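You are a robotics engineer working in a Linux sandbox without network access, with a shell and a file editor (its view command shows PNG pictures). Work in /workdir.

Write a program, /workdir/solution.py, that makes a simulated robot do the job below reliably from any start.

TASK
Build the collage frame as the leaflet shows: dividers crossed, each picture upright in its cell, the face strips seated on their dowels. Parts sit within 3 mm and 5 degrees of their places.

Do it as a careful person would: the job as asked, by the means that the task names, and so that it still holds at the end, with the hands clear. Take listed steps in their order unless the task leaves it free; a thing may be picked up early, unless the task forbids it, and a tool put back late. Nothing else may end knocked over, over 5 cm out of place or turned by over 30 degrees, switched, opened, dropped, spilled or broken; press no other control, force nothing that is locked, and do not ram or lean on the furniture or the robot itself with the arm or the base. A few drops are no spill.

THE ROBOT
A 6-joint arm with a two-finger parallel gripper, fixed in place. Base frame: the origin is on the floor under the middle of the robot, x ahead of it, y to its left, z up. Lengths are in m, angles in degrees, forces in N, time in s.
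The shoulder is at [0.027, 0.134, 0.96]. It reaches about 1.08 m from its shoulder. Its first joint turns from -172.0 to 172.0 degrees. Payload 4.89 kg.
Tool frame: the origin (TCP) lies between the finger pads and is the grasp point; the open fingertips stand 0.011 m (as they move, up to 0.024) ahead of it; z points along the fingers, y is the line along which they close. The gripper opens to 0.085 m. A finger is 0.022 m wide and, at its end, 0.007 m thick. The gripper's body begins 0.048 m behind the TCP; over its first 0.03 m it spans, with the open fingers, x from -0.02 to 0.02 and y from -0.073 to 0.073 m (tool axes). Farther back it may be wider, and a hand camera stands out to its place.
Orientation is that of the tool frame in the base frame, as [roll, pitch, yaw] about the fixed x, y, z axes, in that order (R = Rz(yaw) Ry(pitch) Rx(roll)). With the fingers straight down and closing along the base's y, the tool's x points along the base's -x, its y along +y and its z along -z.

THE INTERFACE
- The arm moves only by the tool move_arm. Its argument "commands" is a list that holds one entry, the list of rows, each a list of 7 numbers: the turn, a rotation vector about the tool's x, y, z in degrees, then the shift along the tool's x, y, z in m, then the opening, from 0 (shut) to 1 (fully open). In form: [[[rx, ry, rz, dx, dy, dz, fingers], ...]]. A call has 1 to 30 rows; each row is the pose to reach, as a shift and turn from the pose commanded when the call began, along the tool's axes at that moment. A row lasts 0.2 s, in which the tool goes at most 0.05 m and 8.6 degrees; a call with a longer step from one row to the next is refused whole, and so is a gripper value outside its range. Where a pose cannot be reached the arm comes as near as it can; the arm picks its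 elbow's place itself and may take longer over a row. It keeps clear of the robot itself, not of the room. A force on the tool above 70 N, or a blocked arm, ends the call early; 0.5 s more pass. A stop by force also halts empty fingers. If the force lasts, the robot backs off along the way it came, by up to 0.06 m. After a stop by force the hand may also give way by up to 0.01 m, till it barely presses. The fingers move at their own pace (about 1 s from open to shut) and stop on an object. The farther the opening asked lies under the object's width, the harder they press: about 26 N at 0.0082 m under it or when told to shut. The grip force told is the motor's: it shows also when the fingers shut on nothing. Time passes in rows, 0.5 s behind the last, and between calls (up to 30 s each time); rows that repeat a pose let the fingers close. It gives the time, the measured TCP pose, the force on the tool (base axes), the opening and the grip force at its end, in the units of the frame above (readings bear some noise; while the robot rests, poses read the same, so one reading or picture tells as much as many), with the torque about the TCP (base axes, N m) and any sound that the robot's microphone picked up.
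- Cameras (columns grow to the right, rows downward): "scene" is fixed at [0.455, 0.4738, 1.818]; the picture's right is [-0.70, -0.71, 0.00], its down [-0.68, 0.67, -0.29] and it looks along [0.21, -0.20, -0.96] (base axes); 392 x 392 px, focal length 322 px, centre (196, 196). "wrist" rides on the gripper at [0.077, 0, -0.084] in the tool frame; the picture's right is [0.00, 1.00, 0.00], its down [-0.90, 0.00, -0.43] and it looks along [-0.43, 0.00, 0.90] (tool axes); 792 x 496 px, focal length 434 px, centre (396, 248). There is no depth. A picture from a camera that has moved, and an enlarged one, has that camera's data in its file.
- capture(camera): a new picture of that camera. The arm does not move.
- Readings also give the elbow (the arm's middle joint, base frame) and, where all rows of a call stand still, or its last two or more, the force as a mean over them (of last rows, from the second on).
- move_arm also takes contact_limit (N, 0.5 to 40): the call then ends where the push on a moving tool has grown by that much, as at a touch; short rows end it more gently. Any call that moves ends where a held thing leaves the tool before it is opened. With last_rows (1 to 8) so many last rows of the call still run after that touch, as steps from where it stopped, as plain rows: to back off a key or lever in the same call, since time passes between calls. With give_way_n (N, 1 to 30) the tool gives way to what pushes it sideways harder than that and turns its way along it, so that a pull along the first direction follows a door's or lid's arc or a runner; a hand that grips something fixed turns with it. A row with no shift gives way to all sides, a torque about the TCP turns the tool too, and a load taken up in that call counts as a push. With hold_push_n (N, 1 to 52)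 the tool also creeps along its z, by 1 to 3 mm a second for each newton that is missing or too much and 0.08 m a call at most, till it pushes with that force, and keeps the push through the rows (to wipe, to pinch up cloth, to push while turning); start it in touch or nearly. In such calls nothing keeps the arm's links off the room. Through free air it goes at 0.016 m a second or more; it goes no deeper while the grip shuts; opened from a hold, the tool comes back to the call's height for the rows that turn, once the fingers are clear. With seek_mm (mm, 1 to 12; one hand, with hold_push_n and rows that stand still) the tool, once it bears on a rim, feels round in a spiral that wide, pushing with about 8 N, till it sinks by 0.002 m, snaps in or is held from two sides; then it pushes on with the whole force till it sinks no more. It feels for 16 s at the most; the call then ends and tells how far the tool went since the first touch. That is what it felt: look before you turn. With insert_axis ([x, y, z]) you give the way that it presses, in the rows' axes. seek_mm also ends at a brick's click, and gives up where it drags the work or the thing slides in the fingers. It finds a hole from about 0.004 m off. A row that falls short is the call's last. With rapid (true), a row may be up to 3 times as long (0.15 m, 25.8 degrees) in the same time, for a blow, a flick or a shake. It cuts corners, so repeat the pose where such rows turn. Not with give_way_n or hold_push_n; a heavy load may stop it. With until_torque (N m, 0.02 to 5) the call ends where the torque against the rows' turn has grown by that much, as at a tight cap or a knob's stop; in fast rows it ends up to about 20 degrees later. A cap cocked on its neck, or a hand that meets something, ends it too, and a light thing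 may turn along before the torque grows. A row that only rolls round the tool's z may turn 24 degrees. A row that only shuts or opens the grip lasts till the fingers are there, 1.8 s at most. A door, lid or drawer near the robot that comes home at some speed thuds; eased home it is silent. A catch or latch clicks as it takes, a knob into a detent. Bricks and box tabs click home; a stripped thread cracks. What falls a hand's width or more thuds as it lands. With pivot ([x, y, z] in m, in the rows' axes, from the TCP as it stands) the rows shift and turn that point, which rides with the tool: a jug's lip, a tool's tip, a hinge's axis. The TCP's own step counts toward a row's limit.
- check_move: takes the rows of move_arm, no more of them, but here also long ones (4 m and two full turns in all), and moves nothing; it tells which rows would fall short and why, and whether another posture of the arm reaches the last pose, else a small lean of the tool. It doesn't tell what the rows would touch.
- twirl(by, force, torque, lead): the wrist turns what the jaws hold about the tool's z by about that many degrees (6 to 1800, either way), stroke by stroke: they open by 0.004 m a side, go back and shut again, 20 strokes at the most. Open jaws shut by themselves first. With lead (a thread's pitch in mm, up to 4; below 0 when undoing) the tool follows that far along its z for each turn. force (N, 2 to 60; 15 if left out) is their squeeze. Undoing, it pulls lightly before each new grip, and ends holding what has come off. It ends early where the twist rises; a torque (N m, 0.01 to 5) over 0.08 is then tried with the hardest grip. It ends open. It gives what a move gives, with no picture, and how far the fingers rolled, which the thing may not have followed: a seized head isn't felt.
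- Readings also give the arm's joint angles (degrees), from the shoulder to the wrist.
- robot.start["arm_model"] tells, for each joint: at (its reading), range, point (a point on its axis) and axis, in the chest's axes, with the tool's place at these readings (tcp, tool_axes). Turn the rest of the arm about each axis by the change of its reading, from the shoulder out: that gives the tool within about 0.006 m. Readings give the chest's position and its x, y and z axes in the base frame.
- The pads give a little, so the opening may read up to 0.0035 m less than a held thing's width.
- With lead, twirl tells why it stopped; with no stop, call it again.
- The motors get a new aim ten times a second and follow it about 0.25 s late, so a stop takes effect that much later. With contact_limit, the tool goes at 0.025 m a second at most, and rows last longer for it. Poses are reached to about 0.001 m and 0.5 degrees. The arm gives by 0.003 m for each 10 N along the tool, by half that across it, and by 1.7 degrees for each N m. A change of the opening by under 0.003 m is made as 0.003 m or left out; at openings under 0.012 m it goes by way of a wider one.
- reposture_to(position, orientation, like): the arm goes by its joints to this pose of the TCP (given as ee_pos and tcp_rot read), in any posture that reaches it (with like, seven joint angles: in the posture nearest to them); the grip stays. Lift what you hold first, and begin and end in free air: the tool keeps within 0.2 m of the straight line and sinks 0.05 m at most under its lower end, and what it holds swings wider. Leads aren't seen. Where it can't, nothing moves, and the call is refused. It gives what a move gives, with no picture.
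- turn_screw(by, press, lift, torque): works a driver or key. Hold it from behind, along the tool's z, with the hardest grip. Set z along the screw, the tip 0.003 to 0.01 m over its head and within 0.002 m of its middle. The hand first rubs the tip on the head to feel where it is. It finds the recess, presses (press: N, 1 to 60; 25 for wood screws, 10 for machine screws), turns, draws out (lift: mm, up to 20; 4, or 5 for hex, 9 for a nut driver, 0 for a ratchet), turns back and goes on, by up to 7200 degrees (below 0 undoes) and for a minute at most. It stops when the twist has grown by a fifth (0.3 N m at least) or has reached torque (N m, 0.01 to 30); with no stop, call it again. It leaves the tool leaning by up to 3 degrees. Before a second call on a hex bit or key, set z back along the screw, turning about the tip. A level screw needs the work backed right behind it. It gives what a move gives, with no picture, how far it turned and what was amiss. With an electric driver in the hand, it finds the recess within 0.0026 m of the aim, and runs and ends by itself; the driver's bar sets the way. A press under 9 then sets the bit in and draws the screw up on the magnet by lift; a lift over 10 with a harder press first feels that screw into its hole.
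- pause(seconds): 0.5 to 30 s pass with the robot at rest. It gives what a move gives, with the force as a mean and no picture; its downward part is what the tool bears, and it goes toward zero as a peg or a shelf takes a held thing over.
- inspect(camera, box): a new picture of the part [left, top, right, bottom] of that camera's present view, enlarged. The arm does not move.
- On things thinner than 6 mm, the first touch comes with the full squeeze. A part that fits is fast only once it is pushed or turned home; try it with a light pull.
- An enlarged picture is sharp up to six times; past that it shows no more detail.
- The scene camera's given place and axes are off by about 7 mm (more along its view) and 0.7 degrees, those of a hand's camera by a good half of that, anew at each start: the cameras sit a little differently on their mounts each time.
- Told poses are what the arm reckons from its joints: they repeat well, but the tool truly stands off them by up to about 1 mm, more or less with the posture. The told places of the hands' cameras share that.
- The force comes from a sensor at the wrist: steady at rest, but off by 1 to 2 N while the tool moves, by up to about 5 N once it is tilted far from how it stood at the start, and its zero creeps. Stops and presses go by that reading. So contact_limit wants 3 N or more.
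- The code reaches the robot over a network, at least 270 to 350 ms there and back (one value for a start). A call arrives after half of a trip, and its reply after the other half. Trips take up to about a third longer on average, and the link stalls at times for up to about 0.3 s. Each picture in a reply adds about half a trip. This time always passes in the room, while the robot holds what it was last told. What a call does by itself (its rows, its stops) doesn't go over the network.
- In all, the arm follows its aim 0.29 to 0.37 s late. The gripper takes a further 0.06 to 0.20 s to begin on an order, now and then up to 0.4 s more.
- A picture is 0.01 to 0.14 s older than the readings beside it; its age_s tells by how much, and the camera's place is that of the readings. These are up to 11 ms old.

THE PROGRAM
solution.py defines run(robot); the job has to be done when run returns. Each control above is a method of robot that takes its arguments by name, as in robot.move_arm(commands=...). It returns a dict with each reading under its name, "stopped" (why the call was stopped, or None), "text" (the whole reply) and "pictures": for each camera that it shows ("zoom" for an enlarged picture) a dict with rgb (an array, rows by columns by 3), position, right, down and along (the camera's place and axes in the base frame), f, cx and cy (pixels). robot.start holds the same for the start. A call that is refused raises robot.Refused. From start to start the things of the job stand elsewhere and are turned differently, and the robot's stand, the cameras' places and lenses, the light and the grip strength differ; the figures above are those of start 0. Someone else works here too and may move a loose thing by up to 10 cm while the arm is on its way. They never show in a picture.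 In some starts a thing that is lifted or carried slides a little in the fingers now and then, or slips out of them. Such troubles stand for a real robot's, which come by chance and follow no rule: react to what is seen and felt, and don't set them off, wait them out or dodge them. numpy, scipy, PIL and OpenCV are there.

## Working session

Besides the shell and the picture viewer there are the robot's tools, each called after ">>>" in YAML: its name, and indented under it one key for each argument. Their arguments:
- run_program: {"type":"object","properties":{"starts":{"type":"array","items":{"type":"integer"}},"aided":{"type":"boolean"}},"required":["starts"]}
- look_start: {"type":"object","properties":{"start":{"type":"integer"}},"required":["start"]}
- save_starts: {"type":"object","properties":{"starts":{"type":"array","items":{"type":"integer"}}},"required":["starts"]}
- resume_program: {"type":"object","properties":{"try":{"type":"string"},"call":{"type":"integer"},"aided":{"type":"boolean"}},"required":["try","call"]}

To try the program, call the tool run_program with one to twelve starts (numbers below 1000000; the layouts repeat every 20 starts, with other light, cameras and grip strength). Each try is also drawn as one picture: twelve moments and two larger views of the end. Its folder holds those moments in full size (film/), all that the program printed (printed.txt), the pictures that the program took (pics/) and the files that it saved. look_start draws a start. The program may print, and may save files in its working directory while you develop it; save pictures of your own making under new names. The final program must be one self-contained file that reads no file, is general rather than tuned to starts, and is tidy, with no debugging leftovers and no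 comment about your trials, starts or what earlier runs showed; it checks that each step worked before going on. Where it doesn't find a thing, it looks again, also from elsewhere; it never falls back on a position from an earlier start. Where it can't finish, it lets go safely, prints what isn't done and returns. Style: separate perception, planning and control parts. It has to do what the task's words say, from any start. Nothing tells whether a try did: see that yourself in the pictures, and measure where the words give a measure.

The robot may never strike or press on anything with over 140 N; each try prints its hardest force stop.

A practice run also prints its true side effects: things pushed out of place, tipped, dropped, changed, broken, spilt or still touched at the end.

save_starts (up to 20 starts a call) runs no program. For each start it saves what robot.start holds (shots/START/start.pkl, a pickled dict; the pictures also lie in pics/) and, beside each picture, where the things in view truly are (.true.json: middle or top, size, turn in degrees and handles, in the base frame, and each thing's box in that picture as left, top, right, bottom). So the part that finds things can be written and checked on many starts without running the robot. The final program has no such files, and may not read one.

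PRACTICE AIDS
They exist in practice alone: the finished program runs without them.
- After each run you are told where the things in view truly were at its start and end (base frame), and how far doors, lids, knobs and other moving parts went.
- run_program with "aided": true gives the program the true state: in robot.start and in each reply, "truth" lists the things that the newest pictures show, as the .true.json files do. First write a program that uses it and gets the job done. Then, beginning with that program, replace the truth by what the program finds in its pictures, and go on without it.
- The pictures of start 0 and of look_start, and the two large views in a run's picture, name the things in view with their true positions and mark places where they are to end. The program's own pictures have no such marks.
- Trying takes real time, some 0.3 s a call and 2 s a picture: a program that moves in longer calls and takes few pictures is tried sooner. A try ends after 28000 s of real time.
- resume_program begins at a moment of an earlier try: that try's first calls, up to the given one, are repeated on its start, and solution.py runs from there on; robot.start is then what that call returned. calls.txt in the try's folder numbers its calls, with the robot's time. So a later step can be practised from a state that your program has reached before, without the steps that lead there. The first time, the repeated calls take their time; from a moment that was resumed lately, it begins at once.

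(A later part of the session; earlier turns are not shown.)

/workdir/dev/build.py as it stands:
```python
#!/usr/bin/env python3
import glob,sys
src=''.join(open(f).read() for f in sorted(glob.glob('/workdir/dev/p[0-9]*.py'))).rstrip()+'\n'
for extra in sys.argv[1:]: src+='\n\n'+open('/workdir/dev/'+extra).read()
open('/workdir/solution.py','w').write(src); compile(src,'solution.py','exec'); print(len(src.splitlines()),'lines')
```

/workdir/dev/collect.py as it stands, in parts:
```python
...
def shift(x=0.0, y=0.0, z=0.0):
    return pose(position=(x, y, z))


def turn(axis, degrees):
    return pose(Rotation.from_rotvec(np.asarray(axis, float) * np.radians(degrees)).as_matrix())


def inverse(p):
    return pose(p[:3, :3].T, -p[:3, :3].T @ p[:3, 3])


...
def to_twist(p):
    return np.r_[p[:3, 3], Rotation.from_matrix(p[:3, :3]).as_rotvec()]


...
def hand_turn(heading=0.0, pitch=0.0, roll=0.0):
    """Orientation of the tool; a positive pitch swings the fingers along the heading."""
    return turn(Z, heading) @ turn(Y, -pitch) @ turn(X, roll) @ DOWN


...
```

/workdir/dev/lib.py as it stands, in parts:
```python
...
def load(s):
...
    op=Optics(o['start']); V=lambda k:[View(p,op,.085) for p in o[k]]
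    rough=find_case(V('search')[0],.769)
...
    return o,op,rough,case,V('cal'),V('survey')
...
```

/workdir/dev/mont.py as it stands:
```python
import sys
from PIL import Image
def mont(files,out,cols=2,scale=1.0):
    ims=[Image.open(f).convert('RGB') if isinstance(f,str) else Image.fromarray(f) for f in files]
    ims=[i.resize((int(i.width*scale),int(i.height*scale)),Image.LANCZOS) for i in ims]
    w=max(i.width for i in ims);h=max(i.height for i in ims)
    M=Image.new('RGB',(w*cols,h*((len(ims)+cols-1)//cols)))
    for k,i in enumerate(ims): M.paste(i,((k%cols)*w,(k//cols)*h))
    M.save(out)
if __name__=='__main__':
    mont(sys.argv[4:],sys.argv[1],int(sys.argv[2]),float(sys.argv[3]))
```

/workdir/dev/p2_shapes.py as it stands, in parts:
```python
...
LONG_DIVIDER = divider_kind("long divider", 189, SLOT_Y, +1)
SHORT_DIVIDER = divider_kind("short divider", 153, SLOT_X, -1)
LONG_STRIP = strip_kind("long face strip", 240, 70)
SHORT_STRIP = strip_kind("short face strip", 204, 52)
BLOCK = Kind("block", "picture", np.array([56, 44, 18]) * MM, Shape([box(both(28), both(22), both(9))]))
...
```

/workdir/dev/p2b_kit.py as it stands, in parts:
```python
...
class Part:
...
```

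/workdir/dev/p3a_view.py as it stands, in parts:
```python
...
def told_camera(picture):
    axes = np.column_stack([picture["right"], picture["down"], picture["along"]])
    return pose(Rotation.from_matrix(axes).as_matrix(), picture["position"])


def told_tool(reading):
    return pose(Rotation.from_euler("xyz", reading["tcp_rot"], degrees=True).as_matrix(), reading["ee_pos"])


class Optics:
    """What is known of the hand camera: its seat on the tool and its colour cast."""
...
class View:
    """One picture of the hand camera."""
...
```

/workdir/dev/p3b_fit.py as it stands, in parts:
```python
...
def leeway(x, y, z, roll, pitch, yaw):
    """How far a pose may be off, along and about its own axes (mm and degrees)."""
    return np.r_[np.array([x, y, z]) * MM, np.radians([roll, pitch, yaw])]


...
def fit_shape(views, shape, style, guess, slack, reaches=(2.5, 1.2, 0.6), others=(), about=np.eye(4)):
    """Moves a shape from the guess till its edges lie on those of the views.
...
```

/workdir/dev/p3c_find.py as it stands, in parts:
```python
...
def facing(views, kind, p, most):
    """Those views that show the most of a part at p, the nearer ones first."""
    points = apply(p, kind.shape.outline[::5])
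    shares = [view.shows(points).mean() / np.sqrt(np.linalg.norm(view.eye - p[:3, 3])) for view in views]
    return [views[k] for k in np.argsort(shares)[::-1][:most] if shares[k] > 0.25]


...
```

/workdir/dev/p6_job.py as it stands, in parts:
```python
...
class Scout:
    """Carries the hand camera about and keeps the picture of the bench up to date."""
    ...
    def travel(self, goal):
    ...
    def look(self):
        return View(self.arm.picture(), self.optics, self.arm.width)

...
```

```bash
cd /workdir && cat dev/p6_job.py dev/p7_build.py dev/d_log.py dev/lib.py; head -40 runs/011_start7/events.txt
```

```text
# ======================================================================================
# Control: looking about
# ======================================================================================

BENCH_GUESS = shift(0.72, 0.17, 0.769)      # only tells where to look first
SEARCH = [(0.04, 0.0), (0.04, 0.25), (0.04, -0.25), (-0.12, 0.12), (-0.12, -0.12), (0.04, 0.5), (0.04, -0.5)]
CALIBRATION = [(0.0, 0.13, 0.29, 0, 10), (0.08, 0.0, 0.27, 90, 20), (0.0, 0.0, 0.25, 160, 0), (0.0, 0.0, 0.23, 0, 32),
               (0.0, -0.13, 0.29, 0, 10), (-0.11, 0.0, 0.28, -100, 15)]
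SURVEY = ([(-0.13, y, 0, 5) for y in (-0.38, -0.14, 0.14, 0.40)] + [(0.07, y, 0, 12) for y in (0.45, 0.22, -0.20, -0.40)]
          + [(x, y, heading, 15) for x, y, heading in ((-0.10, -0.42, -80), (0.0, -0.25, -80), (-0.12, -0.08, -80),
                                                       (-0.12, 0.12, 80), (0.0, 0.28, 80), (-0.10, 0.42, 80), (0.0, 0.52, 70))])
AROUND = [(-0.05, 0.0, 0, -5), (0.05, 0.0, 0, 25), (0.0, 0.06, 70, 22), (0.0, -0.06, -70, 22)]


class Scout:
    """Carries the hand camera about and keeps the picture of the bench up to date."""

    def __init__(self, robot):
        self.arm, self.optics, self.bench = Arm(robot), Optics(robot.start), Bench(BENCH_GUESS)
        self.planner = GraspPlanner(robot.start, self.optics, self.bench)
        self.held = None    # the part in the hand, with its pose in the tool's axes

    def travel(self, goal):
        points = hand_points(max(self.arm.width, self.arm.opening), self.held)
        path = self.planner.route(self.arm.tool, goal, points)
        if path is None:
            raise Mishap("found no free way for the arm")
        stopped = self.arm.follow(path + [goal])
        if stopped:
            raise Mishap(f"the arm was stopped on its way ({stopped})")

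    def look(self):
        return View(self.arm.picture(), self.optics, self.arm.width)

    def look_at(self, sights):
        """Views of (point, distance, heading, tilt), as far as they can be reached."""
        views = []
        for sight in sights:
            tool = self.planner.viewpoint(*sight)
            if tool is not None and self.planner.route(self.arm.tool, tool, hand_points(self.arm.opening)):
                self.travel(tool)
                views.append(self.look())
        return views

    def locate_case(self):
        """Finds the case and calibrates the hand camera on it."""
        for distance, (x, y) in itertools.product((0.5, 0.42), SEARCH):
            self.bench.case = BENCH_GUESS
            for view in self.look_at([(BENCH_GUESS[:3, 3] + (x, y, 0), distance, 0, 12)]):
                rough = find_case(view, BENCH_GUESS[2, 3])
                if rough is not None:
                    self.bench.case = rough
                    views = self.look_at([(apply(rough, (x, y, 0)), *sight) for x, y, *sight in CALIBRATION])
                    case = calibrate(self.optics, views, rough)
                    if case is not None:
                        self.bench.case = case
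                        return views
        raise Mishap("the frame's case was not found")

    def survey(self, swing=0):
        sights = [(apply(self.bench.case, (x, y, MAT)), 0.35, heading + swing, tilt) for x, y, heading, tilt in SURVEY]
        return self.look_at(sights)

    def take_stock(self, views):
        find_bars(views, self.bench)
        find_blocks(views, self.bench)

    def look_closely(self, p, distance=0.22):
        """Views of a part at p from two sides, with its length across the picture."""
        outward = heading_of(p[:3, 3] - self.planner.kinematics.base)
        heading = outward + (heading_of(p[:3, 0]) - outward) % 180 - 90
        return self.look_at([(p[:3, 3], distance, heading, tilt) for tilt in (-12, 32)])

    def search_around(self, point):
        """Looks anew at everything near a point, and for whatever is missing there."""
        outward = heading_of(point - self.planner.kinematics.base)
        views = self.look_at([(point + (x, y, 0), 0.3, outward + heading, tilt) for x, y, heading, tilt in AROUND])
        for part in [part for part in self.bench.loose if np.linalg.norm(part.pose[:3, 3] - point) < 0.16]:
            self.update(part, find_again(facing(views, part.kind, part.pose, 4), part, self.bench))
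        self.take_stock(views)

    def update(self, part, seen):
        """Replaces what was known of a part by what was seen of it, which may be nothing."""
        self.bench.loose = [other for other in self.bench.loose
                            if other is not part and not (seen and seen.picture and other.picture is seen.picture)]
        if seen:
            self.bench.loose.append(seen)

    def find(self, place):
        """A part for this place, measured from close by. Looks further and further if need be."""
        for attempt in range(6):
            parts = sorted(filter(place.takes, self.bench.loose), key=lambda part: lean_of(part.pose[:3, 2]) // 15 - part.merit / 9)
            if not parts:
                self.take_stock(self.survey(swing=25 * (attempt % 3 - 1)))
                continue
            seen = find_again(self.look_closely(parts[0].pose), parts[0], self.bench)
            self.update(parts[0], seen)
            if seen and place.takes(seen):
                return seen
            self.search_around(parts[0].pose[:3, 3])
        raise Mishap(f"no {place.name} was found")


# ======================================================================================
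# Control: building
# ======================================================================================

# Where to aim (mm along and across the part, degrees) when it has not gone in at the first try.
NUDGES = [(0, 0, 0), (0, 0, 0), (0, 0.4, 0), (0, -0.4, 0), (0.5, 0, 0), (-0.5, 0, 0), (0, 0, 0.25), (0, 0, -0.25),
          (0.6, 0.6, 0), (-0.6, -0.6, 0), (0.6, -0.6, 0), (-0.6, 0.6, 0), (1.1, 0, 0), (-1.1, 0, 0), (0, 1.0, 0), (0, -1.0, 0)]


def height_above(kind, p, seat):
    """How far the highest corner of a part at p is above where it would be in its seat."""
    return (apply(p, kind.shape.corners) - apply(seat, kind.shape.corners))[:, 2].max()


class Builder(Scout):
    """Takes the parts one by one and puts them in their places."""

    def check_hold(self):
        """Measures how the part sits in the fingers. Returns the view."""
        view = self.look()
        fit = track_held(view, self.held)
        if fit.quality < 0.45 or self.arm.width < self.grip - 4.5 * MM:
            raise Mishap(f"the {self.held.name} is not in the fingers as it should be")
        self.held.pose = inverse(view.tool) @ fit.pose
        return view

    def check_lying(self, part):
        """Makes sure that the part still lies where it was seen, and measures it once more."""
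        fit = track_part(self.look(), part, self.bench.solids(part))
        if fit.quality < 0.45 or gap(fit.pose, part.pose)[0] > 3 * MM:
            raise Mishap(f"the {part.name} has moved")
        part.pose = fit.pose

    def pick(self, part, grasp):
        arm = self.arm
        self.spot = part.pose[:3, 3]
        self.travel(part.pose @ grasp.hold @ shift(z=-APPROACH))
        arm.set_opening(grasp.opening)
        self.check_lying(part)
        arm.settle(part.pose @ grasp.hold @ shift(z=-APPROACH), within=0.5 * MM)
        if arm.feel(part.pose @ grasp.hold) and gap(arm.tool, part.pose @ grasp.hold)[0] > 2 * MM:
            raise Mishap(f"the fingers met something on their way to the {part.name}")
        arm.settle(part.pose @ grasp.hold, within=0.5 * MM)
        self.check_lying(part)
        arm.set_opening(0.0)
        self.bench.loose.remove(part)
        self.held, self.grip = replace(part, pose=inverse(grasp.hold)), grasp.width
        if not -4.5 * MM < arm.width - grasp.width < 2 * MM:
            raise Mishap(f"the fingers did not close on the {part.name}")
        arm.move(raised(arm.tool, 0.025), step=0.006)
        self.check_hold()

    def release(self):
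        self.arm.set_opening(self.grip + RELEASE)
        self.held = None
        self.arm.move(self.arm.tool @ shift(z=-0.03), step=0.008)

    def put_down(self, spot):
        """Lowers the held part at this pose till it touches, and lets go."""
        part = self.held
        self.travel(raised(spot, 0.012) @ inverse(part.pose))
        self.check_hold()
        self.arm.settle(raised(spot, 0.012) @ inverse(part.pose), within=0.5 * MM)
        self.arm.feel(raised(spot, -1.5 * MM) @ inverse(part.pose), limit=3.5, step=0.002)
        self.bench.loose.append(replace(part, pose=self.arm.tool @ part.pose))
        self.release()

    def measure_case(self, views):
        in_hand = self.held.kind.shape.at(views[0].tool @ self.held.pose) if self.held else []
        fit = track_case(views, self.bench.case, [solid for part in self.bench.parts() for solid in part.solids] + in_hand)
        if fit.quality > 0.4:
            self.bench.case = fit.pose

    def insert(self, place, seat):
        """Lines the held part up over its seat and lowers it in. Returns whether it went in."""
        arm, kind, handling = self.arm, place.kind, HANDLING[place.kind.family]

        def tool_at(height, nudge=np.eye(4)):
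            return raised(self.bench.case @ seat @ nudge, height) @ inverse(self.held.pose)

        hover, aside = handling.hover * MM, shift(y=-handling.aside * MM)
        self.travel(tool_at(hover + 3 * MM, aside))
        for x, y, yaw in NUDGES:
            self.measure_case([self.check_hold()])
            release = self.planner.release_height(kind, seat, inverse(self.held.pose), self.grip, self.bench.obstacles())
            if release is None:
                return False
            nudge = shift(x * MM, y * MM) @ turn(Z, yaw)
            arm.move(tool_at(hover, nudge))
            arm.settle(tool_at(hover, nudge))
            arm.feel(raised(arm.tool, release - hover), limit=6.0, step=0.002)
            self.check_hold()
            if height_above(kind, arm.tool @ self.held.pose, self.bench.case @ seat) < handling.let_go * MM + 1.5 * MM:
                return True
            arm.move(raised(arm.tool, hover + 3 * MM - (arm.tool @ self.held.pose - self.bench.case @ seat)[2, 3]), step=0.006)
            arm.move(tool_at(hover + 3 * MM, aside))
        return False

    def press(self, place, spots, force):
        """Pushes a part home with the shut fingers, at these spots of its top."""
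        arm, target = self.arm, self.bench.target(place)
        arm.set_opening(0.0)
        obstacles = self.bench.obstacles()
        for x, y in spots:
            top = shift(*apply(target, (x, y, place.kind.size[2] / 2)))
            tools = [top @ hand_turn(heading_of(target[:3, 0]) + way) @ shift(z=-fingertip(0)) for way in (0, 180, 90, 270)]
            tool = min((t for t in tools if self.planner.room(raised(t, 0.012), hand_points(0), obstacles) > 0),
                       key=lambda t: gap(t, arm.tool)[1])
            self.travel(raised(tool, 0.014))
            arm.feel(raised(tool, -0.015), limit=force, step=0.002)
            arm.move(raised(tool, 0.03))

    def is_seated(self, place):
        """Looks whether the part sits in its place."""
        views = self.look_closely(self.bench.target(place))
        self.measure_case(views)
        target = self.bench.target(place)
        fit = fit_shape(views, place.kind.shape, style_of(place.kind), target, leeway(1, 1, 3, 3, 3, 1), others=self.bench.solids())
        return fit.quality > 0.5 and height_above(place.kind, fit.pose, target) < 2 * MM

    def fill(self, place):
        """One try at getting a part into this place, or at least nearer to that."""
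        self.arm.set_opening(FULL_OPENING)
        part = self.find(place)
        obstacles = self.bench.obstacles(part)
        direct = self.planner.direct_grasp(part, place, obstacles)
        detour = direct or self.planner.detour(part, place, obstacles)
        if not detour:
            raise Mishap(f"found no way to take the {part.name}")
        self.pick(part, detour[0])
        if not direct:
            return self.put_down(detour[1])
        if not self.insert(place, direct[1]):
            raise Mishap(f"the {part.name} did not go in")
        self.release()
        if place.kind.family == "strip":
            self.press(place, [(x, DOWEL_Y * MM) for x in place.kind.marks], 30)
        self.arm.set_opening(FULL_OPENING)
        place.filled = self.is_seated(place)
        if not place.filled:
            raise Mishap(f"the {part.name} is not seated")

    def build(self):
        views = self.locate_case()
        self.take_stock(views + self.survey())
        for place in self.bench.places:
            for _ in range(3):
                if not place.filled:
                    self.fill(place)


def run(robot):
    Builder(robot).build()
# ---- dev hooks
import pickle, time, traceback
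_LOG={'views':[],'events':[]}
_T=[0.0]; _N=[0]
def _say(*a):
    line=f'[{_N[0]} {_T[0]:.0f}s] '+' '.join(str(x) for x in a); _LOG['events'].append(line)
def _tw(t): return np.r_[t[:3]*1e3,np.degrees(t[3:])].round(2).tolist()
def _wrap(owner,name,after):
    get=(lambda: owner[name]) if isinstance(owner,dict) else (lambda: getattr(owner,name))
    f=get()
    def g(*a,**k):
        r=f(*a,**k); after(r,*a,**k); return r
    if isinstance(owner,dict): owner[name]=g
    else: setattr(owner,name,g)
_G=globals(); _B=[None]
def _c(p): return _tw(to_twist(inverse(_B[0].bench.case)@p))
def _note(r,s,reply):
    _T[0]=reply['time_s']; _N[0]+=1
    if reply.get('stopped'): _say('   stopped:',reply['stopped'][:90],reply['force'])
    if 'sound' in reply and reply['sound']: _say('   sound',reply['sound'])
_wrap(Arm,'note',_note)
def _pic(r,s): _N[0]+=1
_wrap(Arm,'picture',_pic)
def _look(r,s): r.n=len(_LOG['views']); _LOG['views'].append((cv2.imencode('.png',r.rgb)[1],r.tool,r.width,r.focal,r.centre,s.bench.case.copy(),s.held and (s.held.kind.name,s.held.pose.copy())))
_wrap(Scout,'look',_look)
_wrap(_G,'track_held',lambda r,v,h:_say('  held v%d q%.2f'%(v.n,r.quality),_tw(to_twist(inverse(v.tool)@r.pose@inverse(h.pose))),'w%.1f'%(v.width*1e3),'at',_c(r.pose)[:3]))
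_wrap(_G,'track_part',lambda r,v,p,o:_say('  lying v%d q%.2f'%(v.n,r.quality),_tw(to_twist(inverse(p.pose)@r.pose))))
_wrap(_G,'track_case',lambda r,v,c,o:_say('  case v%d q%.2f'%(v[0].n,r.quality),_tw(to_twist(inverse(c)@r.pose))))
_wrap(_G,'find_again',lambda r,v,p,b:_say(' again',p.name,[x.n for x in v],r and (r.name,round(float(r.merit),2),_c(r.pose),'d',_tw(to_twist(inverse(p.pose)@r.pose)))))
_wrap(_G,'height_above',lambda r,*a:_say('  height %.1f'%(r*1e3)))
_wrap(Scout,'take_stock',lambda r,s,v:_say('stock',len(s.bench.loose),'missing',[p.name for p in s.bench.missing()]))
_wrap(Arm,'settle',lambda r,s,g,**k:_say('  settle',_tw(np.r_[(s.tool-g)[:3,3],to_twist(inverse(g)@s.tool)[3:]])))
_wrap(Arm,'feel',lambda r,s,g,**k:_say('  feel',r,((s.tool-g)[:3,3]*1e3).round(1).tolist(),s.force.tolist()))
_wrap(GraspPlanner,'detour',lambda r,*a:_say(' detour',r and (round(r[0].cost,1),_c(r[1]))))
_pick=Builder.pick
def _p(s,part,g): _say('PICK',part.name,'cost %.1f'%g.cost,'open %.0f'%(g.opening*1e3),_tw(to_twist(g.hold@inverse(DOWN)))); return _pick(s,part,g)
Builder.pick=_p
_wrap(Builder,'insert',lambda r,s,p,*a:_say('INSERT',p.name,r))
_wrap(Builder,'is_seated',lambda r,s,p:_say('SEATED',p.name,r))
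_mi=Mishap.__init__
def _m(s,*a): _mi(s,*a); _say('MISHAP',*a)
Mishap.__init__=_m
_bi=Builder.__init__
def _b(s,robot): _bi(s,robot); _B[0]=s
Builder.__init__=_b
_run=run
def run(robot):
    t0=time.time()
    try: _run(robot)
    except Exception: _say(traceback.format_exc()); print(traceback.format_exc()[-300:])
    b=_B[0]; o=b.optics; _LOG['optics']=(o.told_mount,o.error,o.gains,o.level); _LOG['start']={k:v for k,v in robot.start.items()}
    _LOG['filled']=[p.filled for p in b.bench.places]; _LOG['loose']=[(p.kind.name,p.pose,p.picture and p.picture.name) for p in b.bench.loose]; _LOG['case']=b.bench.case
    pickle.dump(_LOG,open('log.pkl','wb')); open('events.txt','w').write('\n'.join(_LOG['events'])+'\n')
    print('filled',sum(_LOG['filled']),'mishaps',sum('MISHAP' in e for e in _LOG['events']),'real %.0f'%(time.time()-t0))
import glob,pickle,sys,os,time
for f in sorted(glob.glob('/workdir/dev/p[0-9]*.py')): exec(compile(open(f).read(),f,'exec'))
sys.path.insert(0,'/workdir/dev')
from mont import mont
np.set_printoptions(precision=4,suppress=True,linewidth=160)
def load(s):
    o=pickle.load(open(sorted(glob.glob(f'/workdir/runs/0[01][0189]_start{s}/out.pkl'))[-1],'rb'))
    op=Optics(o['start']); V=lambda k:[View(p,op,.085) for p in o[k]]
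    rough=find_case(V('search')[0],.769)
    case=calibrate(op,V('cal')+([V('survey')[k] for k in (1,2,10,11)] if len(o['survey'])==15 and len(o['cal'])==5 else []),rough if rough is not None else shift(*o['F']))
    return o,op,rough,case,V('cal'),V('survey')
def draw(view,items,zoom=3,box=None,pad=25):
    """items: (shape,pose,style[,others]) -> enlarged crop with traced points (green matched / red not)"""
    P=np.vstack([view.project(apply(i[1],i[0].corners)) for i in items])
    l,t=np.maximum(P.min(0)-pad,0).astype(int); r,b=np.minimum(P.max(0)+pad,view.rgb.shape[1::-1]).astype(int)
    if box is not None: l,t,r,b=box
    if r-l<10 or b-t<10: return None
    im=cv2.resize(np.ascontiguousarray(view.rgb[t:b,l:r]),None,fx=zoom,fy=zoom,interpolation=cv2.INTER_CUBIC)
    for it in items:
        line=trace(view,it[0],it[1],it[2],it[3] if len(it)>3 else ())
        if not len(line.local): continue
        off,w=find_edges(view,it[2],line,2)
        for p,o_,w_ in zip(line.pixels,off,w):
            c=(0,255,0) if w_>.5 and abs(o_)<1.2 else (255,0,0) if w_<=.5 else (255,0,255)
            cv2.circle(im,tuple((((p-[l,t])+.5)*zoom*8-4).astype(int)),8,c,-1,shift=3)
    return im
[45 80s] stock 17 missing []
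[50 119s]  again long divider [22, 23] ('long divider', 0.98, [-179.54, -0.09, -13.42, -0.04, -0.14, 90.01], 'd', [0.03, -0.35, -0.6, -0.52, 0.06, 0.01])
[50 119s] PICK long divider cost 0.0 open 16 [24.5, 0.0, 21.48, 0.0, 0.0, 180.0]
[53 127s]   lying v24 q0.77 [-0.01, -0.24, 0.01, 0.07, -0.02, -0.06]
[55 130s]   settle [-0.18, -0.37, -0.17, 0.13, -0.02, -0.14]
[56 134s]   feel False [0.2, -0.3, 0.5] [-0.1, 0.2, 0.0]
[56 134s]   settle [0.2, -0.25, 0.53, 0.13, -0.02, -0.14]
[57 134s]   lying v25 q0.81 [-0.01, 0.14, 0.02, 0.0, -0.02, 0.0]
[60 139s]   held v26 q0.85 [-2.08, 0.48, 8.19, -0.35, 6.71, 0.28] w4.1 at [-179.94, -0.13, 1.21]
[62 143s]   held v27 q0.87 [-0.29, 0.04, -1.01, -0.01, 1.09, 0.05] w4.1 at [23.17, -0.31, 14.85]
[62 143s]   case v27 q0.98 [0.58, -0.06, 0.33, 0.02, 0.06, -0.01]
[70 155s]   settle [-0.29, 1.06, -0.23, -0.06, -0.36, -0.03]
[71 158s]    stopped: stopped in row 10: the force on the tool changed by as much as was asked; the commanded po [-0.4, -0.3, 0.9]
[71 158s]   feel True [0.5, -0.7, 3.4] [-0.4, -0.3, 0.9]
[72 158s]   held v28 q0.84 [-2.16, 0.04, -6.96, -0.14, 5.13, -0.23] w4.1 at [23.52, 1.18, 1.6]
[72 158s]   height 16.3
[75 162s]   held v29 q0.86 [0.23, 0.04, 0.75, -0.01, -1.54, -0.14] w4.1 at [23.56, -0.64, 14.07]
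[75 162s]   case v29 q0.98 [0.03, 0.32, -0.03, 0.02, 0.04, -0.04]
[83 173s]   settle [-0.1, -0.01, 0.18, 0.29, 0.01, -0.1]
[84 175s]    stopped: stopped in row 5: the force on the tool changed by as much as was asked; the commanded pos [-0.6, -0.2, 0.5]
[84 175s]   feel True [0.0, 0.1, 14.2] [-0.6, -0.2, 0.5]
[85 175s]   held v30 q0.86 [0.14, 0.09, 0.09, 0.13, -0.31, 0.13] w4.1 at [23.05, -0.43, 7.91]
[85 175s]   height 15.3
[88 178s]   held v31 q0.86 [0.08, 0.03, 0.11, 0.08, -0.3, -0.02] w4.1 at [22.92, -0.32, 14.0]
[88 178s]   case v31 q0.97 [-0.04, -0.08, -0.04, 0.01, 0.03, 0.01]
[96 190s]   settle [-0.25, -0.36, -0.1, -0.29, 0.1, -0.28]
[97 192s]    stopped: stopped in row 5: the force on the tool changed by as much as was asked; the commanded pos [-0.2, -0.6, 0.4]
[97 192s]   feel True [-0.5, 0.4, 14.2] [-0.2, -0.6, 0.4]
[98 192s]   held v32 q0.85 [0.09, -0.01, -0.04, 0.03, 0.04, -0.01] w4.1 at [22.37, -0.4, 7.68]
[98 192s]   height 14.3
[101 195s]   held v33 q0.87 [0.04, 0.02, 0.09, 0.03, -0.24, -0.02] w4.1 at [23.31, -0.12, 13.18]
[101 195s]   case v33 q0.97 [-0.03, 0.11, -0.07, 0.01, 0.01, -0.01]
[109 207s]   settle [-0.22, 0.45, -0.41, -0.15, -0.12, 0.19]
[110 209s]    stopped: stopped in row 5: the force on the tool changed by as much as was asked; the commanded pos [-0.7, -0.7, 0.2]
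[110 209s]   feel True [0.2, -0.5, 14.5] [-0.7, -0.7, 0.2]
[111 209s]   held v34 q0.85 [0.0, 0.04, -0.1, 0.05, 0.06, 0.04] w4.1 at [23.35, -0.3, 7.57]
[111 209s]   height 14.5
[114 212s]   held v35 q0.88 [0.08, 0.01, 0.04, 0.08, -0.21, -0.03] w4.1 at [23.43, -0.38, 12.87]
[114 212s]   case v35 q0.98 [0.19, -0.15, -0.25, -0.0, -0.01, 0.01]
[122 224s]   settle [-0.44, -0.32, -0.52, 0.31, 0.13, -0.28]
```

```bash
cd /workdir && cat >> dev/lib.py <<'E'
KINDS={k.name:k for k in (LONG_DIVIDER,SHORT_DIVIDER,LONG_STRIP,SHORT_STRIP,BLOCK)}
def loadlog(run):
    L=pickle.load(open(sorted(glob.glob(f'/workdir/runs/{run}*/log.pkl'))[-1],'rb'))
    op=Optics(L['start']); op.told_mount,op.error,op.gains,op.level=L['optics']
    vs=[]
    for png,tool,width,f,c,case,held in L['views']:
        v=View.__new__(View); v.optics=op; v.width=width; v.rgb=cv2.imdecode(png,1); v.focal=f; v.centre=c; v.tool=tool; v.case=case
        v.held=held and Part(KINDS[held[0]],held[1]); vs.append(v)
    return L,op,vs
def save(name,ims,cols=2):
    ims=[i for i in ims if i is not None]
    h=max(i.shape[0] for i in ims); w=max(i.shape[1] for i in ims); rows=(len(ims)+cols-1)//cols
    M=np.zeros((h*rows,w*cols,3),np.uint8)
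    for k,i in enumerate(ims): M[k//cols*h:k//cols*h+i.shape[0],k%cols*w:k%cols*w+i.shape[1]]=i
    cv2.imwrite(f'/workdir/tmp/{name}.png',M[...,::-1])
E
mkdir -p tmp; cat > /tmp/a.py <<'E'
exec(open('/workdir/dev/lib.py').read())
L,op,vs=loadlog('011')
save('a',[vs[k].rgb for k in (25,26,28,30)])
E
python3 /tmp/a.py; ls runs/011_start7 runs/011_start7/film; cat runs/011_start7/calls.txt | sed -n 50,75p
```

```text
runs/011_start7:
calls.txt
events.txt
film
film.png
log.pkl
pics
printed.txt
solution.py

runs/011_start7/film:
00_0s.png
01_22s.png
02_37s.png
03_56s.png
04_78s.png
05_119s.png
06_143s.png
07_160s.png
08_189s.png
09_221s.png
10_246s.png
11_280s.png
50 123.8 s move_arm
51 127.2 s move_arm
52 127.5 s capture
53 129.1 s move_arm
54 130.5 s move_arm
55 133.7 s move_arm
56 134.0 s capture
57 136.4 s move_arm
58 138.6 s move_arm
59 138.9 s capture
60 142.9 s move_arm
61 143.2 s capture
62 144.8 s move_arm
63 146.2 s move_arm
64 147.6 s move_arm
65 149.0 s move_arm
66 150.6 s move_arm
67 152.0 s move_arm
68 153.4 s move_arm
69 154.9 s move_arm
70 157.9 s move_arm
71 158.2 s capture
72 160.1 s move_arm
73 161.6 s move_arm
74 161.9 s capture
75 163.5 s move_arm
```

View /workdir/tmp/a.png

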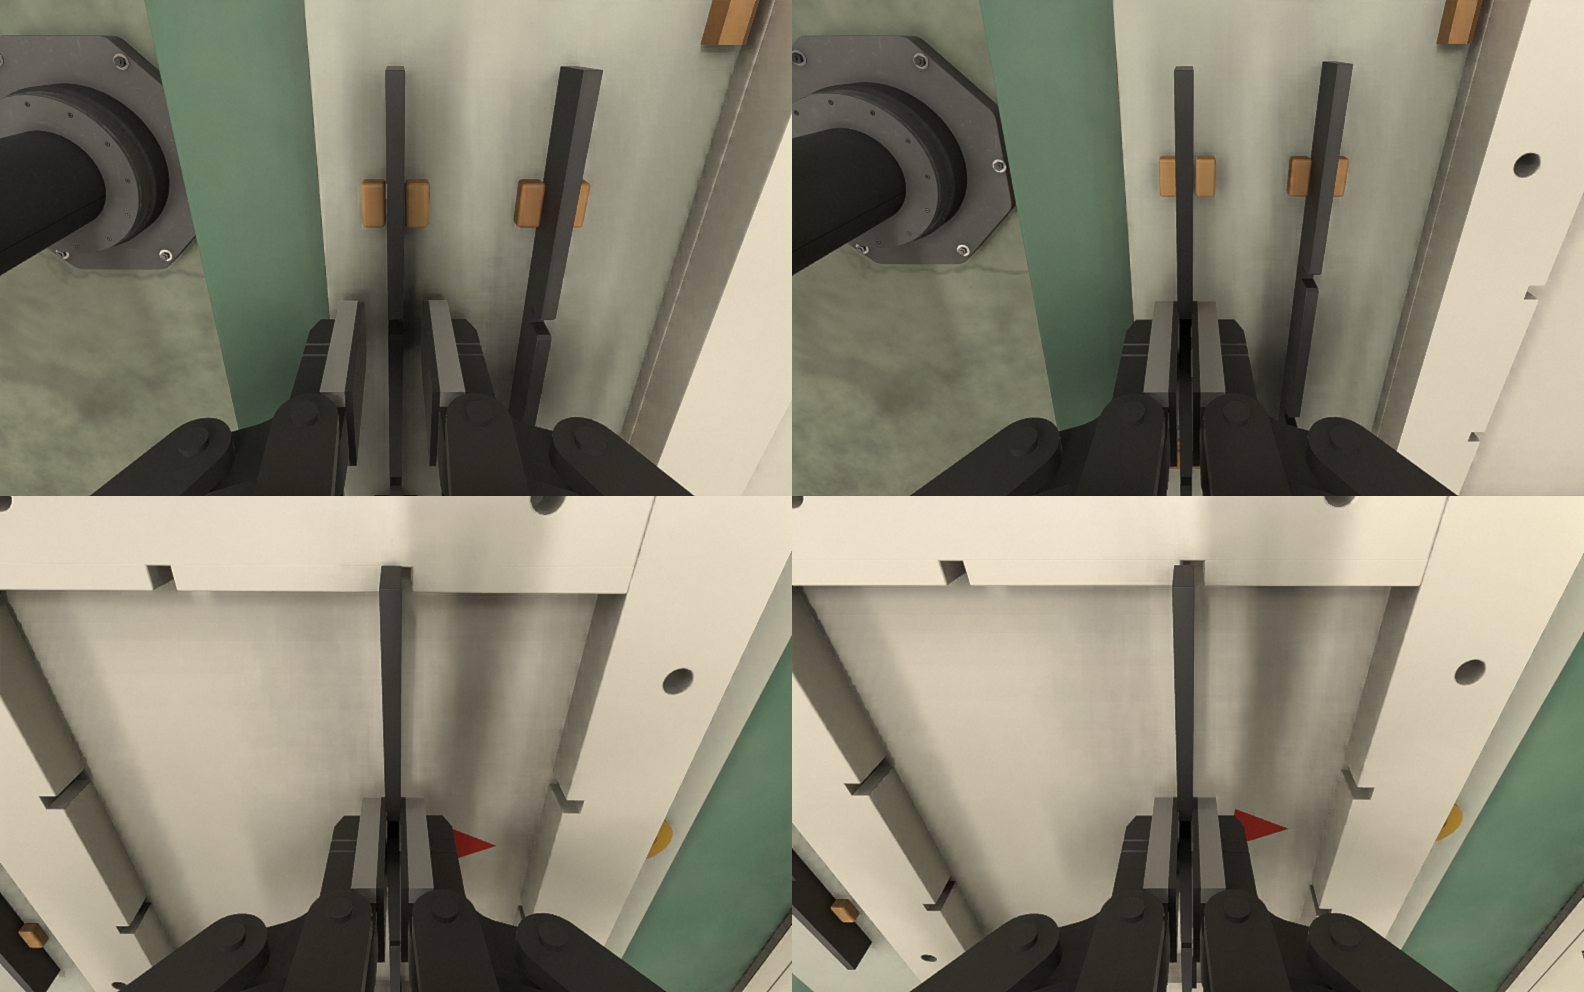

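```bash
cd /workdir && cat > /tmp/a.py <<'E'
exec(open('/workdir/dev/lib.py').read())
L,op,vs=loadlog('011')
print(op.told_mount, to_twist(op.error)*[1e3,1e3,1e3,57.3,57.3,57.3])
s=L['start']; print({k:v for k,v in s['pictures']['wrist'].items() if k!='rgb'}, s['ee_pos'], s['tcp_rot'])
for k in (29,30,31,32): print(k, (inverse(vs[k].case)@vs[k].tool), vs[k].held.pose)
E
python3 /tmp/a.py; ls runs/011_start7/pics | head -5;  ls runs/011_start7/pics | wc -l; cat runs/011_start7/pics/031*json; cat dev/d_collect.py
```

```text
[[-0.0001 -0.9033 -0.4291  0.0778]
 [ 1.     -0.0007  0.0012  0.0003]
 [-0.0014 -0.4291  0.9033 -0.0845]
 [ 0.      0.      0.      1.    ]] [ 1.4194 -0.7661  5.2926 -0.246  -0.164   0.11  ]
{'position': array([0.2903, 0.4456, 1.1227]), 'right': array([-0.0016,  1.    ,  0.0014]), 'down': array([0.9033, 0.0009, 0.4291]), 'along': array([ 0.4291,  0.002 , -0.9033]), 'f': 433.8, 'cx': 396.0, 'cy': 248.0, 'age_s': 0.098} [0.3681, 0.4454, 1.0382] [-180.0, 0.0, -179.9]
29 [[ 0.0002  1.     -0.01    0.023 ]
 [ 0.9759 -0.0024 -0.2182  0.028 ]
 [-0.2182 -0.0097 -0.9759  0.0353]
 [ 0.      0.      0.      1.    ]] [[ 0.9746  0.0028 -0.2238 -0.0228]
 [ 0.001  -1.     -0.0083  0.0007]
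 [-0.2238  0.0078 -0.9746  0.0268]
 [ 0.      0.      0.      1.    ]]
30 [[-0.0023  0.9999 -0.016   0.0226]
 [ 0.9797 -0.0009 -0.2005  0.0278]
 [-0.2005 -0.0162 -0.9796  0.0296]
 [ 0.      0.      0.      1.    ]] [[ 0.9803  0.0002 -0.1976 -0.0233]
 [-0.0014 -1.     -0.008   0.0008]
 [-0.1975  0.0081 -0.9803  0.027 ]
 [ 0.      0.      0.      1.    ]]
31 [[-0.0007  0.9999 -0.0101  0.0224]
 [ 0.9814 -0.0013 -0.1922  0.0278]
 [-0.1922 -0.01   -0.9813  0.0359]
 [ 0.      0.      0.      1.    ]] [[ 0.9813  0.0024 -0.1923 -0.0233]
 [ 0.0012 -1.     -0.0062  0.0008]
 [-0.1923  0.0058 -0.9813  0.0269]
 [ 0.      0.      0.      1.    ]]
32 [[-0.0085  1.     -0.0014  0.0214]
 [ 0.982   0.0081 -0.1886  0.0275]
 [-0.1886 -0.003  -0.9821  0.0297]
 [ 0.      0.      0.      1.    ]] [[ 0.9823  0.002  -0.1871 -0.0233]
 [ 0.0011 -1.     -0.0048  0.0008]
 [-0.1871  0.0045 -0.9823  0.0269]
 [ 0.      0.      0.      1.    ]]
000_scene.json
000_scene.png
000_wrist.json
000_wrist.png
002_wrist.json
92
import pickle
def run(robot):
    sc=Scout(robot); pics=[]; truth=[]
    def picture():
        r=robot.capture(camera='wrist'); pics.append(r['pictures']['wrist']); truth.extend(r.get('truth',[])); return pics[-1]
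    sc.arm.picture=picture
    cal=sc.locate_case(); n=len(pics); sv=sc.survey()
    print(len(cal),len(sv),sc.bench.case[:3,3].round(4))
    pickle.dump({'start':robot.start,'search':pics[:n-len(cal)][-1:],'cal':pics[n-len(cal):n],'survey':pics[n:],'truth':truth},open('out.pkl','wb'))cat: 'runs/011_start7/pics/031*json': No such file or directory
```

```bash
cd /workdir && cat > dev/d_exp.py <<'E'
def run(robot):
    sc=Scout(robot); a=sc.arm
    np.set_printoptions(precision=2,suppress=True)
    for h,p,xy in ((0,0,(0.6,0.2)),(90,0,(0.6,0.2)),(90,0,(0.75,0.15)),(-90,0,(0.75,0.15)),(-90,12,(0.75,-0.1)),(0,30,(0.75,0.15))):
        sc.travel(shift(*xy,0.85)@hand_turn(h,p))
        t=a.tool.copy(); v=sc.look(); r=robot.pause(seconds=1.0); v2=sc.look()
        f=lambda a,b:to_twist(inverse(a)@b)*[1e3,1e3,1e3,57.3,57.3,57.3]
        print(h,p,f(t,v.tool),f(t,told_tool(r)),f(told_tool(r),v2.tool))
    print(robot.capture(camera='wrist').keys())
E
python3 dev/build.py d_exp.py
```

```text
1679 lines
```

>>> run_program:
  starts: [7]
  aided: true

```text
start 7: the program ran to its end; ended at 40 s after 25 calls; force stops 0; side effects: none; picture: runs/012_start7/film.png
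truly, at the start (base frame, m): long divider middle [0.625, 0.118, 0.756], turned -90.0 degrees; long divider middle [0.585, 0.118, 0.756], turned -90.0 degrees; short divider middle [0.615, 0.398, 0.756], turned -90.0 degrees; short divider middle [0.58, 0.398, 0.756], turned -90.0 degrees; picture block middle [0.711, -0.163, 0.758], turned 6.0 degrees; picture block middle [0.89, -0.21, 0.758], turned 139.0 degrees; picture block middle [0.809, -0.058, 0.758], turned -127.0 degrees; picture block middle [0.56, -0.255, 0.757], turned 139.0 degrees; picture block middle [0.688, -0.267, 0.758], turned -84.0 degrees; picture block middle [0.801, -0.16, 0.758], turned -138.0 degrees; picture block middle [0.576, -0.11, 0.758], turned -74.0 degrees; picture block middle [0.888, -0.066, 0.758], turned -92.0 degrees; picture block middle [0.834, -0.309, 0.758], turned 154.0 degrees; long face strip middle [0.765, 0.306, 0.764], turned 0.0 degrees; short face strip middle [0.765, 0.374, 0.764], turned 0.0 degrees; long face strip middle [0.771, 0.54, 0.764], turned 11.0 degrees
truly, at the end (base frame, m): long divider middle [0.625, 0.118, 0.756], turned -90.0 degrees; long divider middle [0.585, 0.118, 0.756], turned -90.0 degrees; short divider middle [0.615, 0.398, 0.756], turned -90.0 degrees; short divider middle [0.58, 0.398, 0.756], turned -90.0 degrees; picture block middle [0.711, -0.163, 0.758], turned 6.0 degrees; picture block middle [0.89, -0.21, 0.758], turned 139.0 degrees; picture block middle [0.809, -0.058, 0.758], turned -127.0 degrees; picture block middle [0.56, -0.255, 0.757], turned 139.0 degrees; picture block middle [0.688, -0.267, 0.758], turned -84.0 degrees; picture block middle [0.801, -0.16, 0.758], turned -138.0 degrees; picture block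 middle [0.888, -0.066, 0.758], turned -92.0 degrees; picture block middle [0.834, -0.309, 0.758], turned 154.0 degrees; long face strip middle [0.765, 0.306, 0.764], turned 0.0 degrees; short face strip middle [0.765, 0.374, 0.764], turned 0.0 degrees; long face strip middle [0.771, 0.54, 0.764], turned 11.0 degrees; short face strip middle [0.765, 0.442, 0.764], turned 0.0 degrees
0 0 [ 0.19  0.33 -0.41  0.09 -0.01 -0.02] [ 0.1  0.2 -0.1  0.1  0.  -0. ] [ 0.18  0.24 -0.32 -0.01 -0.01 -0.02]
90 0 [-1.77  0.52 -0.45  0.03 -0.18  0.01] [ 0.   0.   0.   0.  -0.1  0.1] [-1.77  0.48 -0.45  0.03 -0.08 -0.07]
90 0 [-1.84  0.8  -0.12  0.02 -0.07 -0.07] [-0.2  0.2 -0.2  0.   0.1  0. ] [-1.75  0.61 -0.03  0.02 -0.17 -0.07]
-90 0 [-0.27 -1.76  0.17  0.18 -0.06 -0.09] [-0.   0.1  0.  -0.   0.  -0.1] [-0.26 -1.85  0.17  0.18 -0.05  0.  ]
-90 12 [-0.18 -1.39 -0.47  0.13 -0.02 -0.04] [ 0.1   0.1  -0.02  0.    0.    0.  ] [-0.27 -1.47 -0.44  0.12 -0.01 -0.05]
0 30 [-0.27  0.32 -0.55 -0.   -0.05  0.04] [-0.09  0.1   0.05 -0.1  -0.   -0.  ] [-0.17  0.2  -0.6   0.1  -0.04  0.06]
dict_keys(['stopped', 'text', 'taken', 'truth', 'pictures'])
```

```bash
cd /workdir && cat > /tmp/a.py <<'E'
exec(open('/workdir/dev/lib.py').read())
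import json
for s in range(20):
    st=pickle.load(open(f'shots/{s}/start.pkl','rb'))
    m=inverse(told_tool(st))@told_camera(st['pictures']['wrist'])
    print(s,(m[:3,3]*1e3).round(2),np.degrees(Rotation.from_matrix(m[:3,:3]).as_euler('xyz')).round(2),st['ee_pos'],st['tcp_rot'])
print(open(glob.glob('shots/7/*wrist*true.json')[0] if glob.glob('shots/7/*wrist*true.json') else glob.glob('shots/7/pics/*wrist*true.json')[0]).read()[:600])
E
python3 /tmp/a.py; cat dev/t_find.py
```

```text
0 [ 77.9   0.7 -84.7] [-25.54   0.07  89.98] [0.4316, 0.2301, 1.0419] [-180.0, 0.0, 180.0]
1 [ 77.65   0.58 -84.83] [-25.47   0.06  89.97] [0.3634, 0.2946, 1.0482] [179.9, 0.1, -179.9]
2 [ 76.45   1.33 -84.77] [-25.57  -0.04  90.03] [0.3332, 0.3618, 1.078] [180.0, -0.1, -179.9]
3 [ 77.5  -0.5 -84.7] [-25.49  -0.02  89.98] [0.5601, 0.0227, 1.0728] [180.0, 0.0, -180.0]
4 [ 76.5   -0.78 -84.8 ] [-25.49  -0.06  90.1 ] [0.474, -0.1353, 1.0169] [-179.9, 0.0, -179.8]
5 [ 76.8   1.2 -84.8] [-25.5   -0.08  89.91] [0.5908, -0.1505, 1.0211] [180.0, 0.0, 180.0]
6 [ 76.     0.28 -84.6 ] [-25.52   0.04  90.08] [0.5818, -0.0461, 1.059] [-179.9, 0.0, -179.9]
7 [ 77.8    0.34 -84.5 ] [-25.41   0.08  90.01] [0.3681, 0.4454, 1.0382] [-180.0, 0.0, -179.9]
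8 [ 75.8  -0.4 -84.9] [-25.47   0.09  89.97] [0.4972, 0.3515, 1.0977] [180.0, 0.0, 180.0]
9 [ 76.    0.9 -82.7] [-25.51  -0.06  89.97] [0.5695, 0.1765, 1.0643] [180.0, 0.0, -180.0]
10 [ 77.85   0.65 -84.74] [-25.41  -0.05  90.02] [0.5317, 0.1787, 1.0987] [179.9, 0.1, 180.0]
11 [ 76.2   -0.87 -84.1 ] [-25.55   0.    90.05] [0.5467, 0.1229, 1.0904] [-180.0, 0.0, -179.9]
12 [ 77.8    0.94 -84.5 ] [-25.46  -0.01  90.02] [0.5467, -0.2212, 1.0565] [180.0, 0.0, -179.9]
13 [ 76.35  -0.95 -84.67] [-25.49  -0.05  90.17] [0.4108, -0.2059, 1.041] [-179.9, -0.1, 180.0]
14 [ 77.7  -0.8 -84.9] [-25.53   0.06  90.  ] [0.5124, 0.2272, 1.0107] [-180.0, 0.0, 180.0]
15 [ 74.2   0.8 -80. ] [-25.54   0.09  89.98] [0.5864, 0.0906, 1.081] [-180.0, 0.0, -180.0]
16 [ 76.3  -1.  -84.6] [-25.46  -0.02  89.87] [0.4294, -0.1248, 1.0973] [180.0, 0.0, -180.0]
17 [ 77.15   0.72 -84.57] [-25.5    0.01  89.98] [0.3929, -0.1955, 1.0605] [-179.9, -0.1, 179.9]
18 [ 76.7   1.1 -84.8] [-25.45   0.05  90.  ] [0.3615, 0.3442, 1.0557] [-180.0, 0.0, -180.0]
19 [ 77.6   0.5 -85. ] [-25.43  -0.03  89.9 ] [0.6389, -0.0889, 0.9991] [-180.0, 0.0, -180.0]
{"time_s": 0.0, "things": [{"name": "long divider", "centre": [0.625, 0.118, 0.756], "size": [0.189, 0.004, 0.014], "yaw": -90.0, "tilt": 0, "foot_top_z": [0.749, 0.763], "box": [1, 374, 144, 386]}, {"name": "long divider", "centre": [0.585, 0.118, 0.756], "size": [0.189, 0.004, 0.014], "yaw": -90.0, "tilt": 0, "foot_top_z": [0.749, 0.763], "box": [0, 344, 176, 356]}, {"name": "short divider", "centre": [0.615, 0.398, 0.756], "size": [0.153, 0.004, 0.014], "yaw": -90.0, "tilt": 0, "foot_top_z": [0.749, 0.763], "box": [279, 366, 424, 378]}, {"name": "short divider", "centre": [0.58, 0.398, 0.75
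exec(open('/workdir/dev/lib.py').read())
def truths(o):
    T={}
    for t in o['start']['truth']+o['truth']:
        if any(k in t['name'] for k in ('divider','strip','picture block')) and not any(t['name']==u['name'] and np.linalg.norm(np.subtract(t['centre'],u['centre']))<.01 for u in T.values()): T[len(T)]=t
    return list(T.values())
def one(s):
    t0=time.time();o,op,rough,case,cal,sv=load(s); b=Bench(case); out=[]
    find_bars(sv+cal,b); t1=time.time(); find_blocks(sv+cal,b); t2=time.time()
    T=truths(o); errs=[]
    B=[t for t in o['start']['truth'] if t['name']=='picture block']
    for p in b.loose:
        c=apply(p.pose,[0,0,-.0045 if p.kind.family=='strip' else 0])
        t=min(T,key=lambda t:np.linalg.norm(c-t['centre'])); e=(c-t['centre'])*1e3
        per=180 if p.kind.family=='divider' else 360
        dy=(heading_of(p.pose[:3,0])-t['yaw']+per/2)%per-per/2; dt=lean_of(p.pose[:3,2])-t['tilt']
        bad=np.abs(e).max()>3 or abs(dy)>2.5 or abs(dt)>5 or (p.kind.family!='block' and t['name']!=p.name)
        if p.picture and len(B)==9 and (t not in B or B.index(t)!=PICTURES.index(p.picture)): bad=True
        errs.append(np.linalg.norm(e))
        if p.kind is SHORT_STRIP and abs(abs(e[1])-68)<3 and abs(dy)<1 and abs(dt)<3: bad=False
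        if bad: out.append(f"   {p.name} m{p.merit:.2f} {t['name']} {t['centre']} tilt{t['tilt']} e{e.round(1)} dyaw {dy:.1f} dtilt {dt:.1f}")
    for t in T:
        if not any(np.linalg.norm(p.pose[:3,3]-t['centre'])<.012 for p in b.loose): out.append(f"   MISSED {t['name']} {t['centre']} {t['tilt']}")
    return '\n'.join([f"{s} n={len(b.loose)} rough={rough is not None} med {np.median(errs):.1f} minmerit {[round(float(min([p.merit for p in b.loose if p.kind.family==f]+[9])),2) for f in ('strip','divider','block')]} t {t1-t0:.0f} {t2-t1:.0f}"]+out)
if __name__=='__main__':
    from multiprocessing import Pool
    cv2.setNumThreads(1)
    for r in Pool(2).imap(one,map(int,sys.argv[1:])): print(r,flush=True)
```

```bash
cd /workdir && cat > /tmp/a.py <<'E'
exec(open('/workdir/dev/lib.py').read())
for s in (0,2,3,5,7,10,12,13,16,18,19):
    o,op,rough,case,cal,sv=load(s)
    st=o['start']; m=op.told_mount[:3,3]*1e3; d=np.array([-(m[0]-77),m[1]])
    E=[]
    for t in st['truth']:
        if t['name']=='picture block' and t['tilt']==0:
            p=shift(*t['centre'])@turn(Z,t['yaw'])
            f=fit_shape(facing(sv,BLOCK,p,4),BLOCK.shape,'colour',p,leeway(3,3,3,1,1,3),(3,2,1,.6))
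            if f.quality>.6: E.append((f.pose-p)[:3,3]*1e3)
    print(s,'d',d.round(2),'fit-truth',np.median(E,0).round(2),len(E),np.std(E,0).round(2),'case',case[:3,3])
E
python3 /tmp/a.py
```

```text
0 d [-0.9  0.7] fit-truth [-0.23  1.09 -0.87] 6 [0.22 0.23 0.23] case [0.7145 0.2191 0.7692]
2 d [0.55 1.33] fit-truth [ 0.5   1.55 -0.39] 8 [0.13 0.09 0.38] case [0.715  0.0697 0.7689]
3 d [-0.5 -0.5] fit-truth [-0.42 -1.   -0.68] 7 [0.16 0.06 0.26] case [0.6145 0.0672 0.7689]
5 d [0.2 1.2] fit-truth [0.58 1.12 0.07] 7 [0.14 0.16 0.21] case [0.7651 0.2195 0.7694]
7 d [-0.8   0.34] fit-truth [-1.05  1.15 -0.29] 8 [0.14 0.08 0.3 ] case [0.7636 0.1192 0.7694]
10 d [-0.85  0.65] fit-truth [-0.31  0.13  0.22] 6 [0.16 0.1  0.21] case [0.6646 0.1684 0.7698]
12 d [-0.8   0.94] fit-truth [-1.02  1.01 -0.  ] 7 [0.14 0.1  0.27] case [0.6638 0.1691 0.7696]
13 d [ 0.65 -0.95] fit-truth [ 0.91 -1.03 -0.39] 7 [0.29 0.22 0.27] case [0.7656 0.1672 0.7692]
16 d [ 0.7 -1. ] fit-truth [ 0.84 -0.76 -0.22] 5 [0.08 0.13 0.53] case [0.7156 0.2175 0.7691]
18 d [0.3 1.1] fit-truth [0.14 1.16 0.09] 7 [0.09 0.12 0.23] case [0.715  0.2193 0.7695]
19 d [-0.6  0.5] fit-truth [-0.76  0.94 -0.67] 6 [0.13 0.19 0.17] case [0.6637 0.1193 0.769 ]
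```

```bash
cd /workdir
cat > dev/d_exp.py <<'E'
def run(robot):
    sc=Scout(robot); a=sc.arm
    np.set_printoptions(precision=2,suppress=True,linewidth=200)
    goal=shift(0.76,0.13,0.85)@hand_turn(90,0)
    sc.travel(goal); R=goal[:3,:3]; cmd=np.zeros(3); p0=a.tool.copy()
    def step(d,n=2,**k):
        nonlocal cmd
        d=np.array(d)*1e-3; cmd=cmd+d
        r=robot.move_arm(commands=[[[0,0,0,*(R.T@d*min((i+1)/max(n-1,1),1)),1.0] for i in range(n)]],**k)
        t=told_tool(r); return ((t-p0)[:3,3]-cmd)*1e3
    def series(name,ds,**k):
        E=np.array([step(d,**k) for d in ds]); print(name)
        for c in range(3): print('  ','xyz'[c],' '.join('%5.1f'%v for v in E[:,c]))
    series('hold',[(0,0,0)]*6)
    series('y+.2',[(0,.2,0)]*10); series('y-.2',[(0,-.2,0)]*10)
    series('x+.2',[(.2,0,0)]*10); series('x-.2',[(-.2,0,0)]*10)
    series('z-2',[(0,0,-2)]*10); series('z+10-10',[(0,0,10),(0,0,-10)]*5,n=6)
    series('z-1 limit',[(0,0,-1)]*8,contact_limit=6)
    series('z+10-10 limit',[(0,0,10),(0,0,-10)]*4,n=6,contact_limit=6)
E
python3 dev/build.py d_exp.py
```

```text
1689 lines
```

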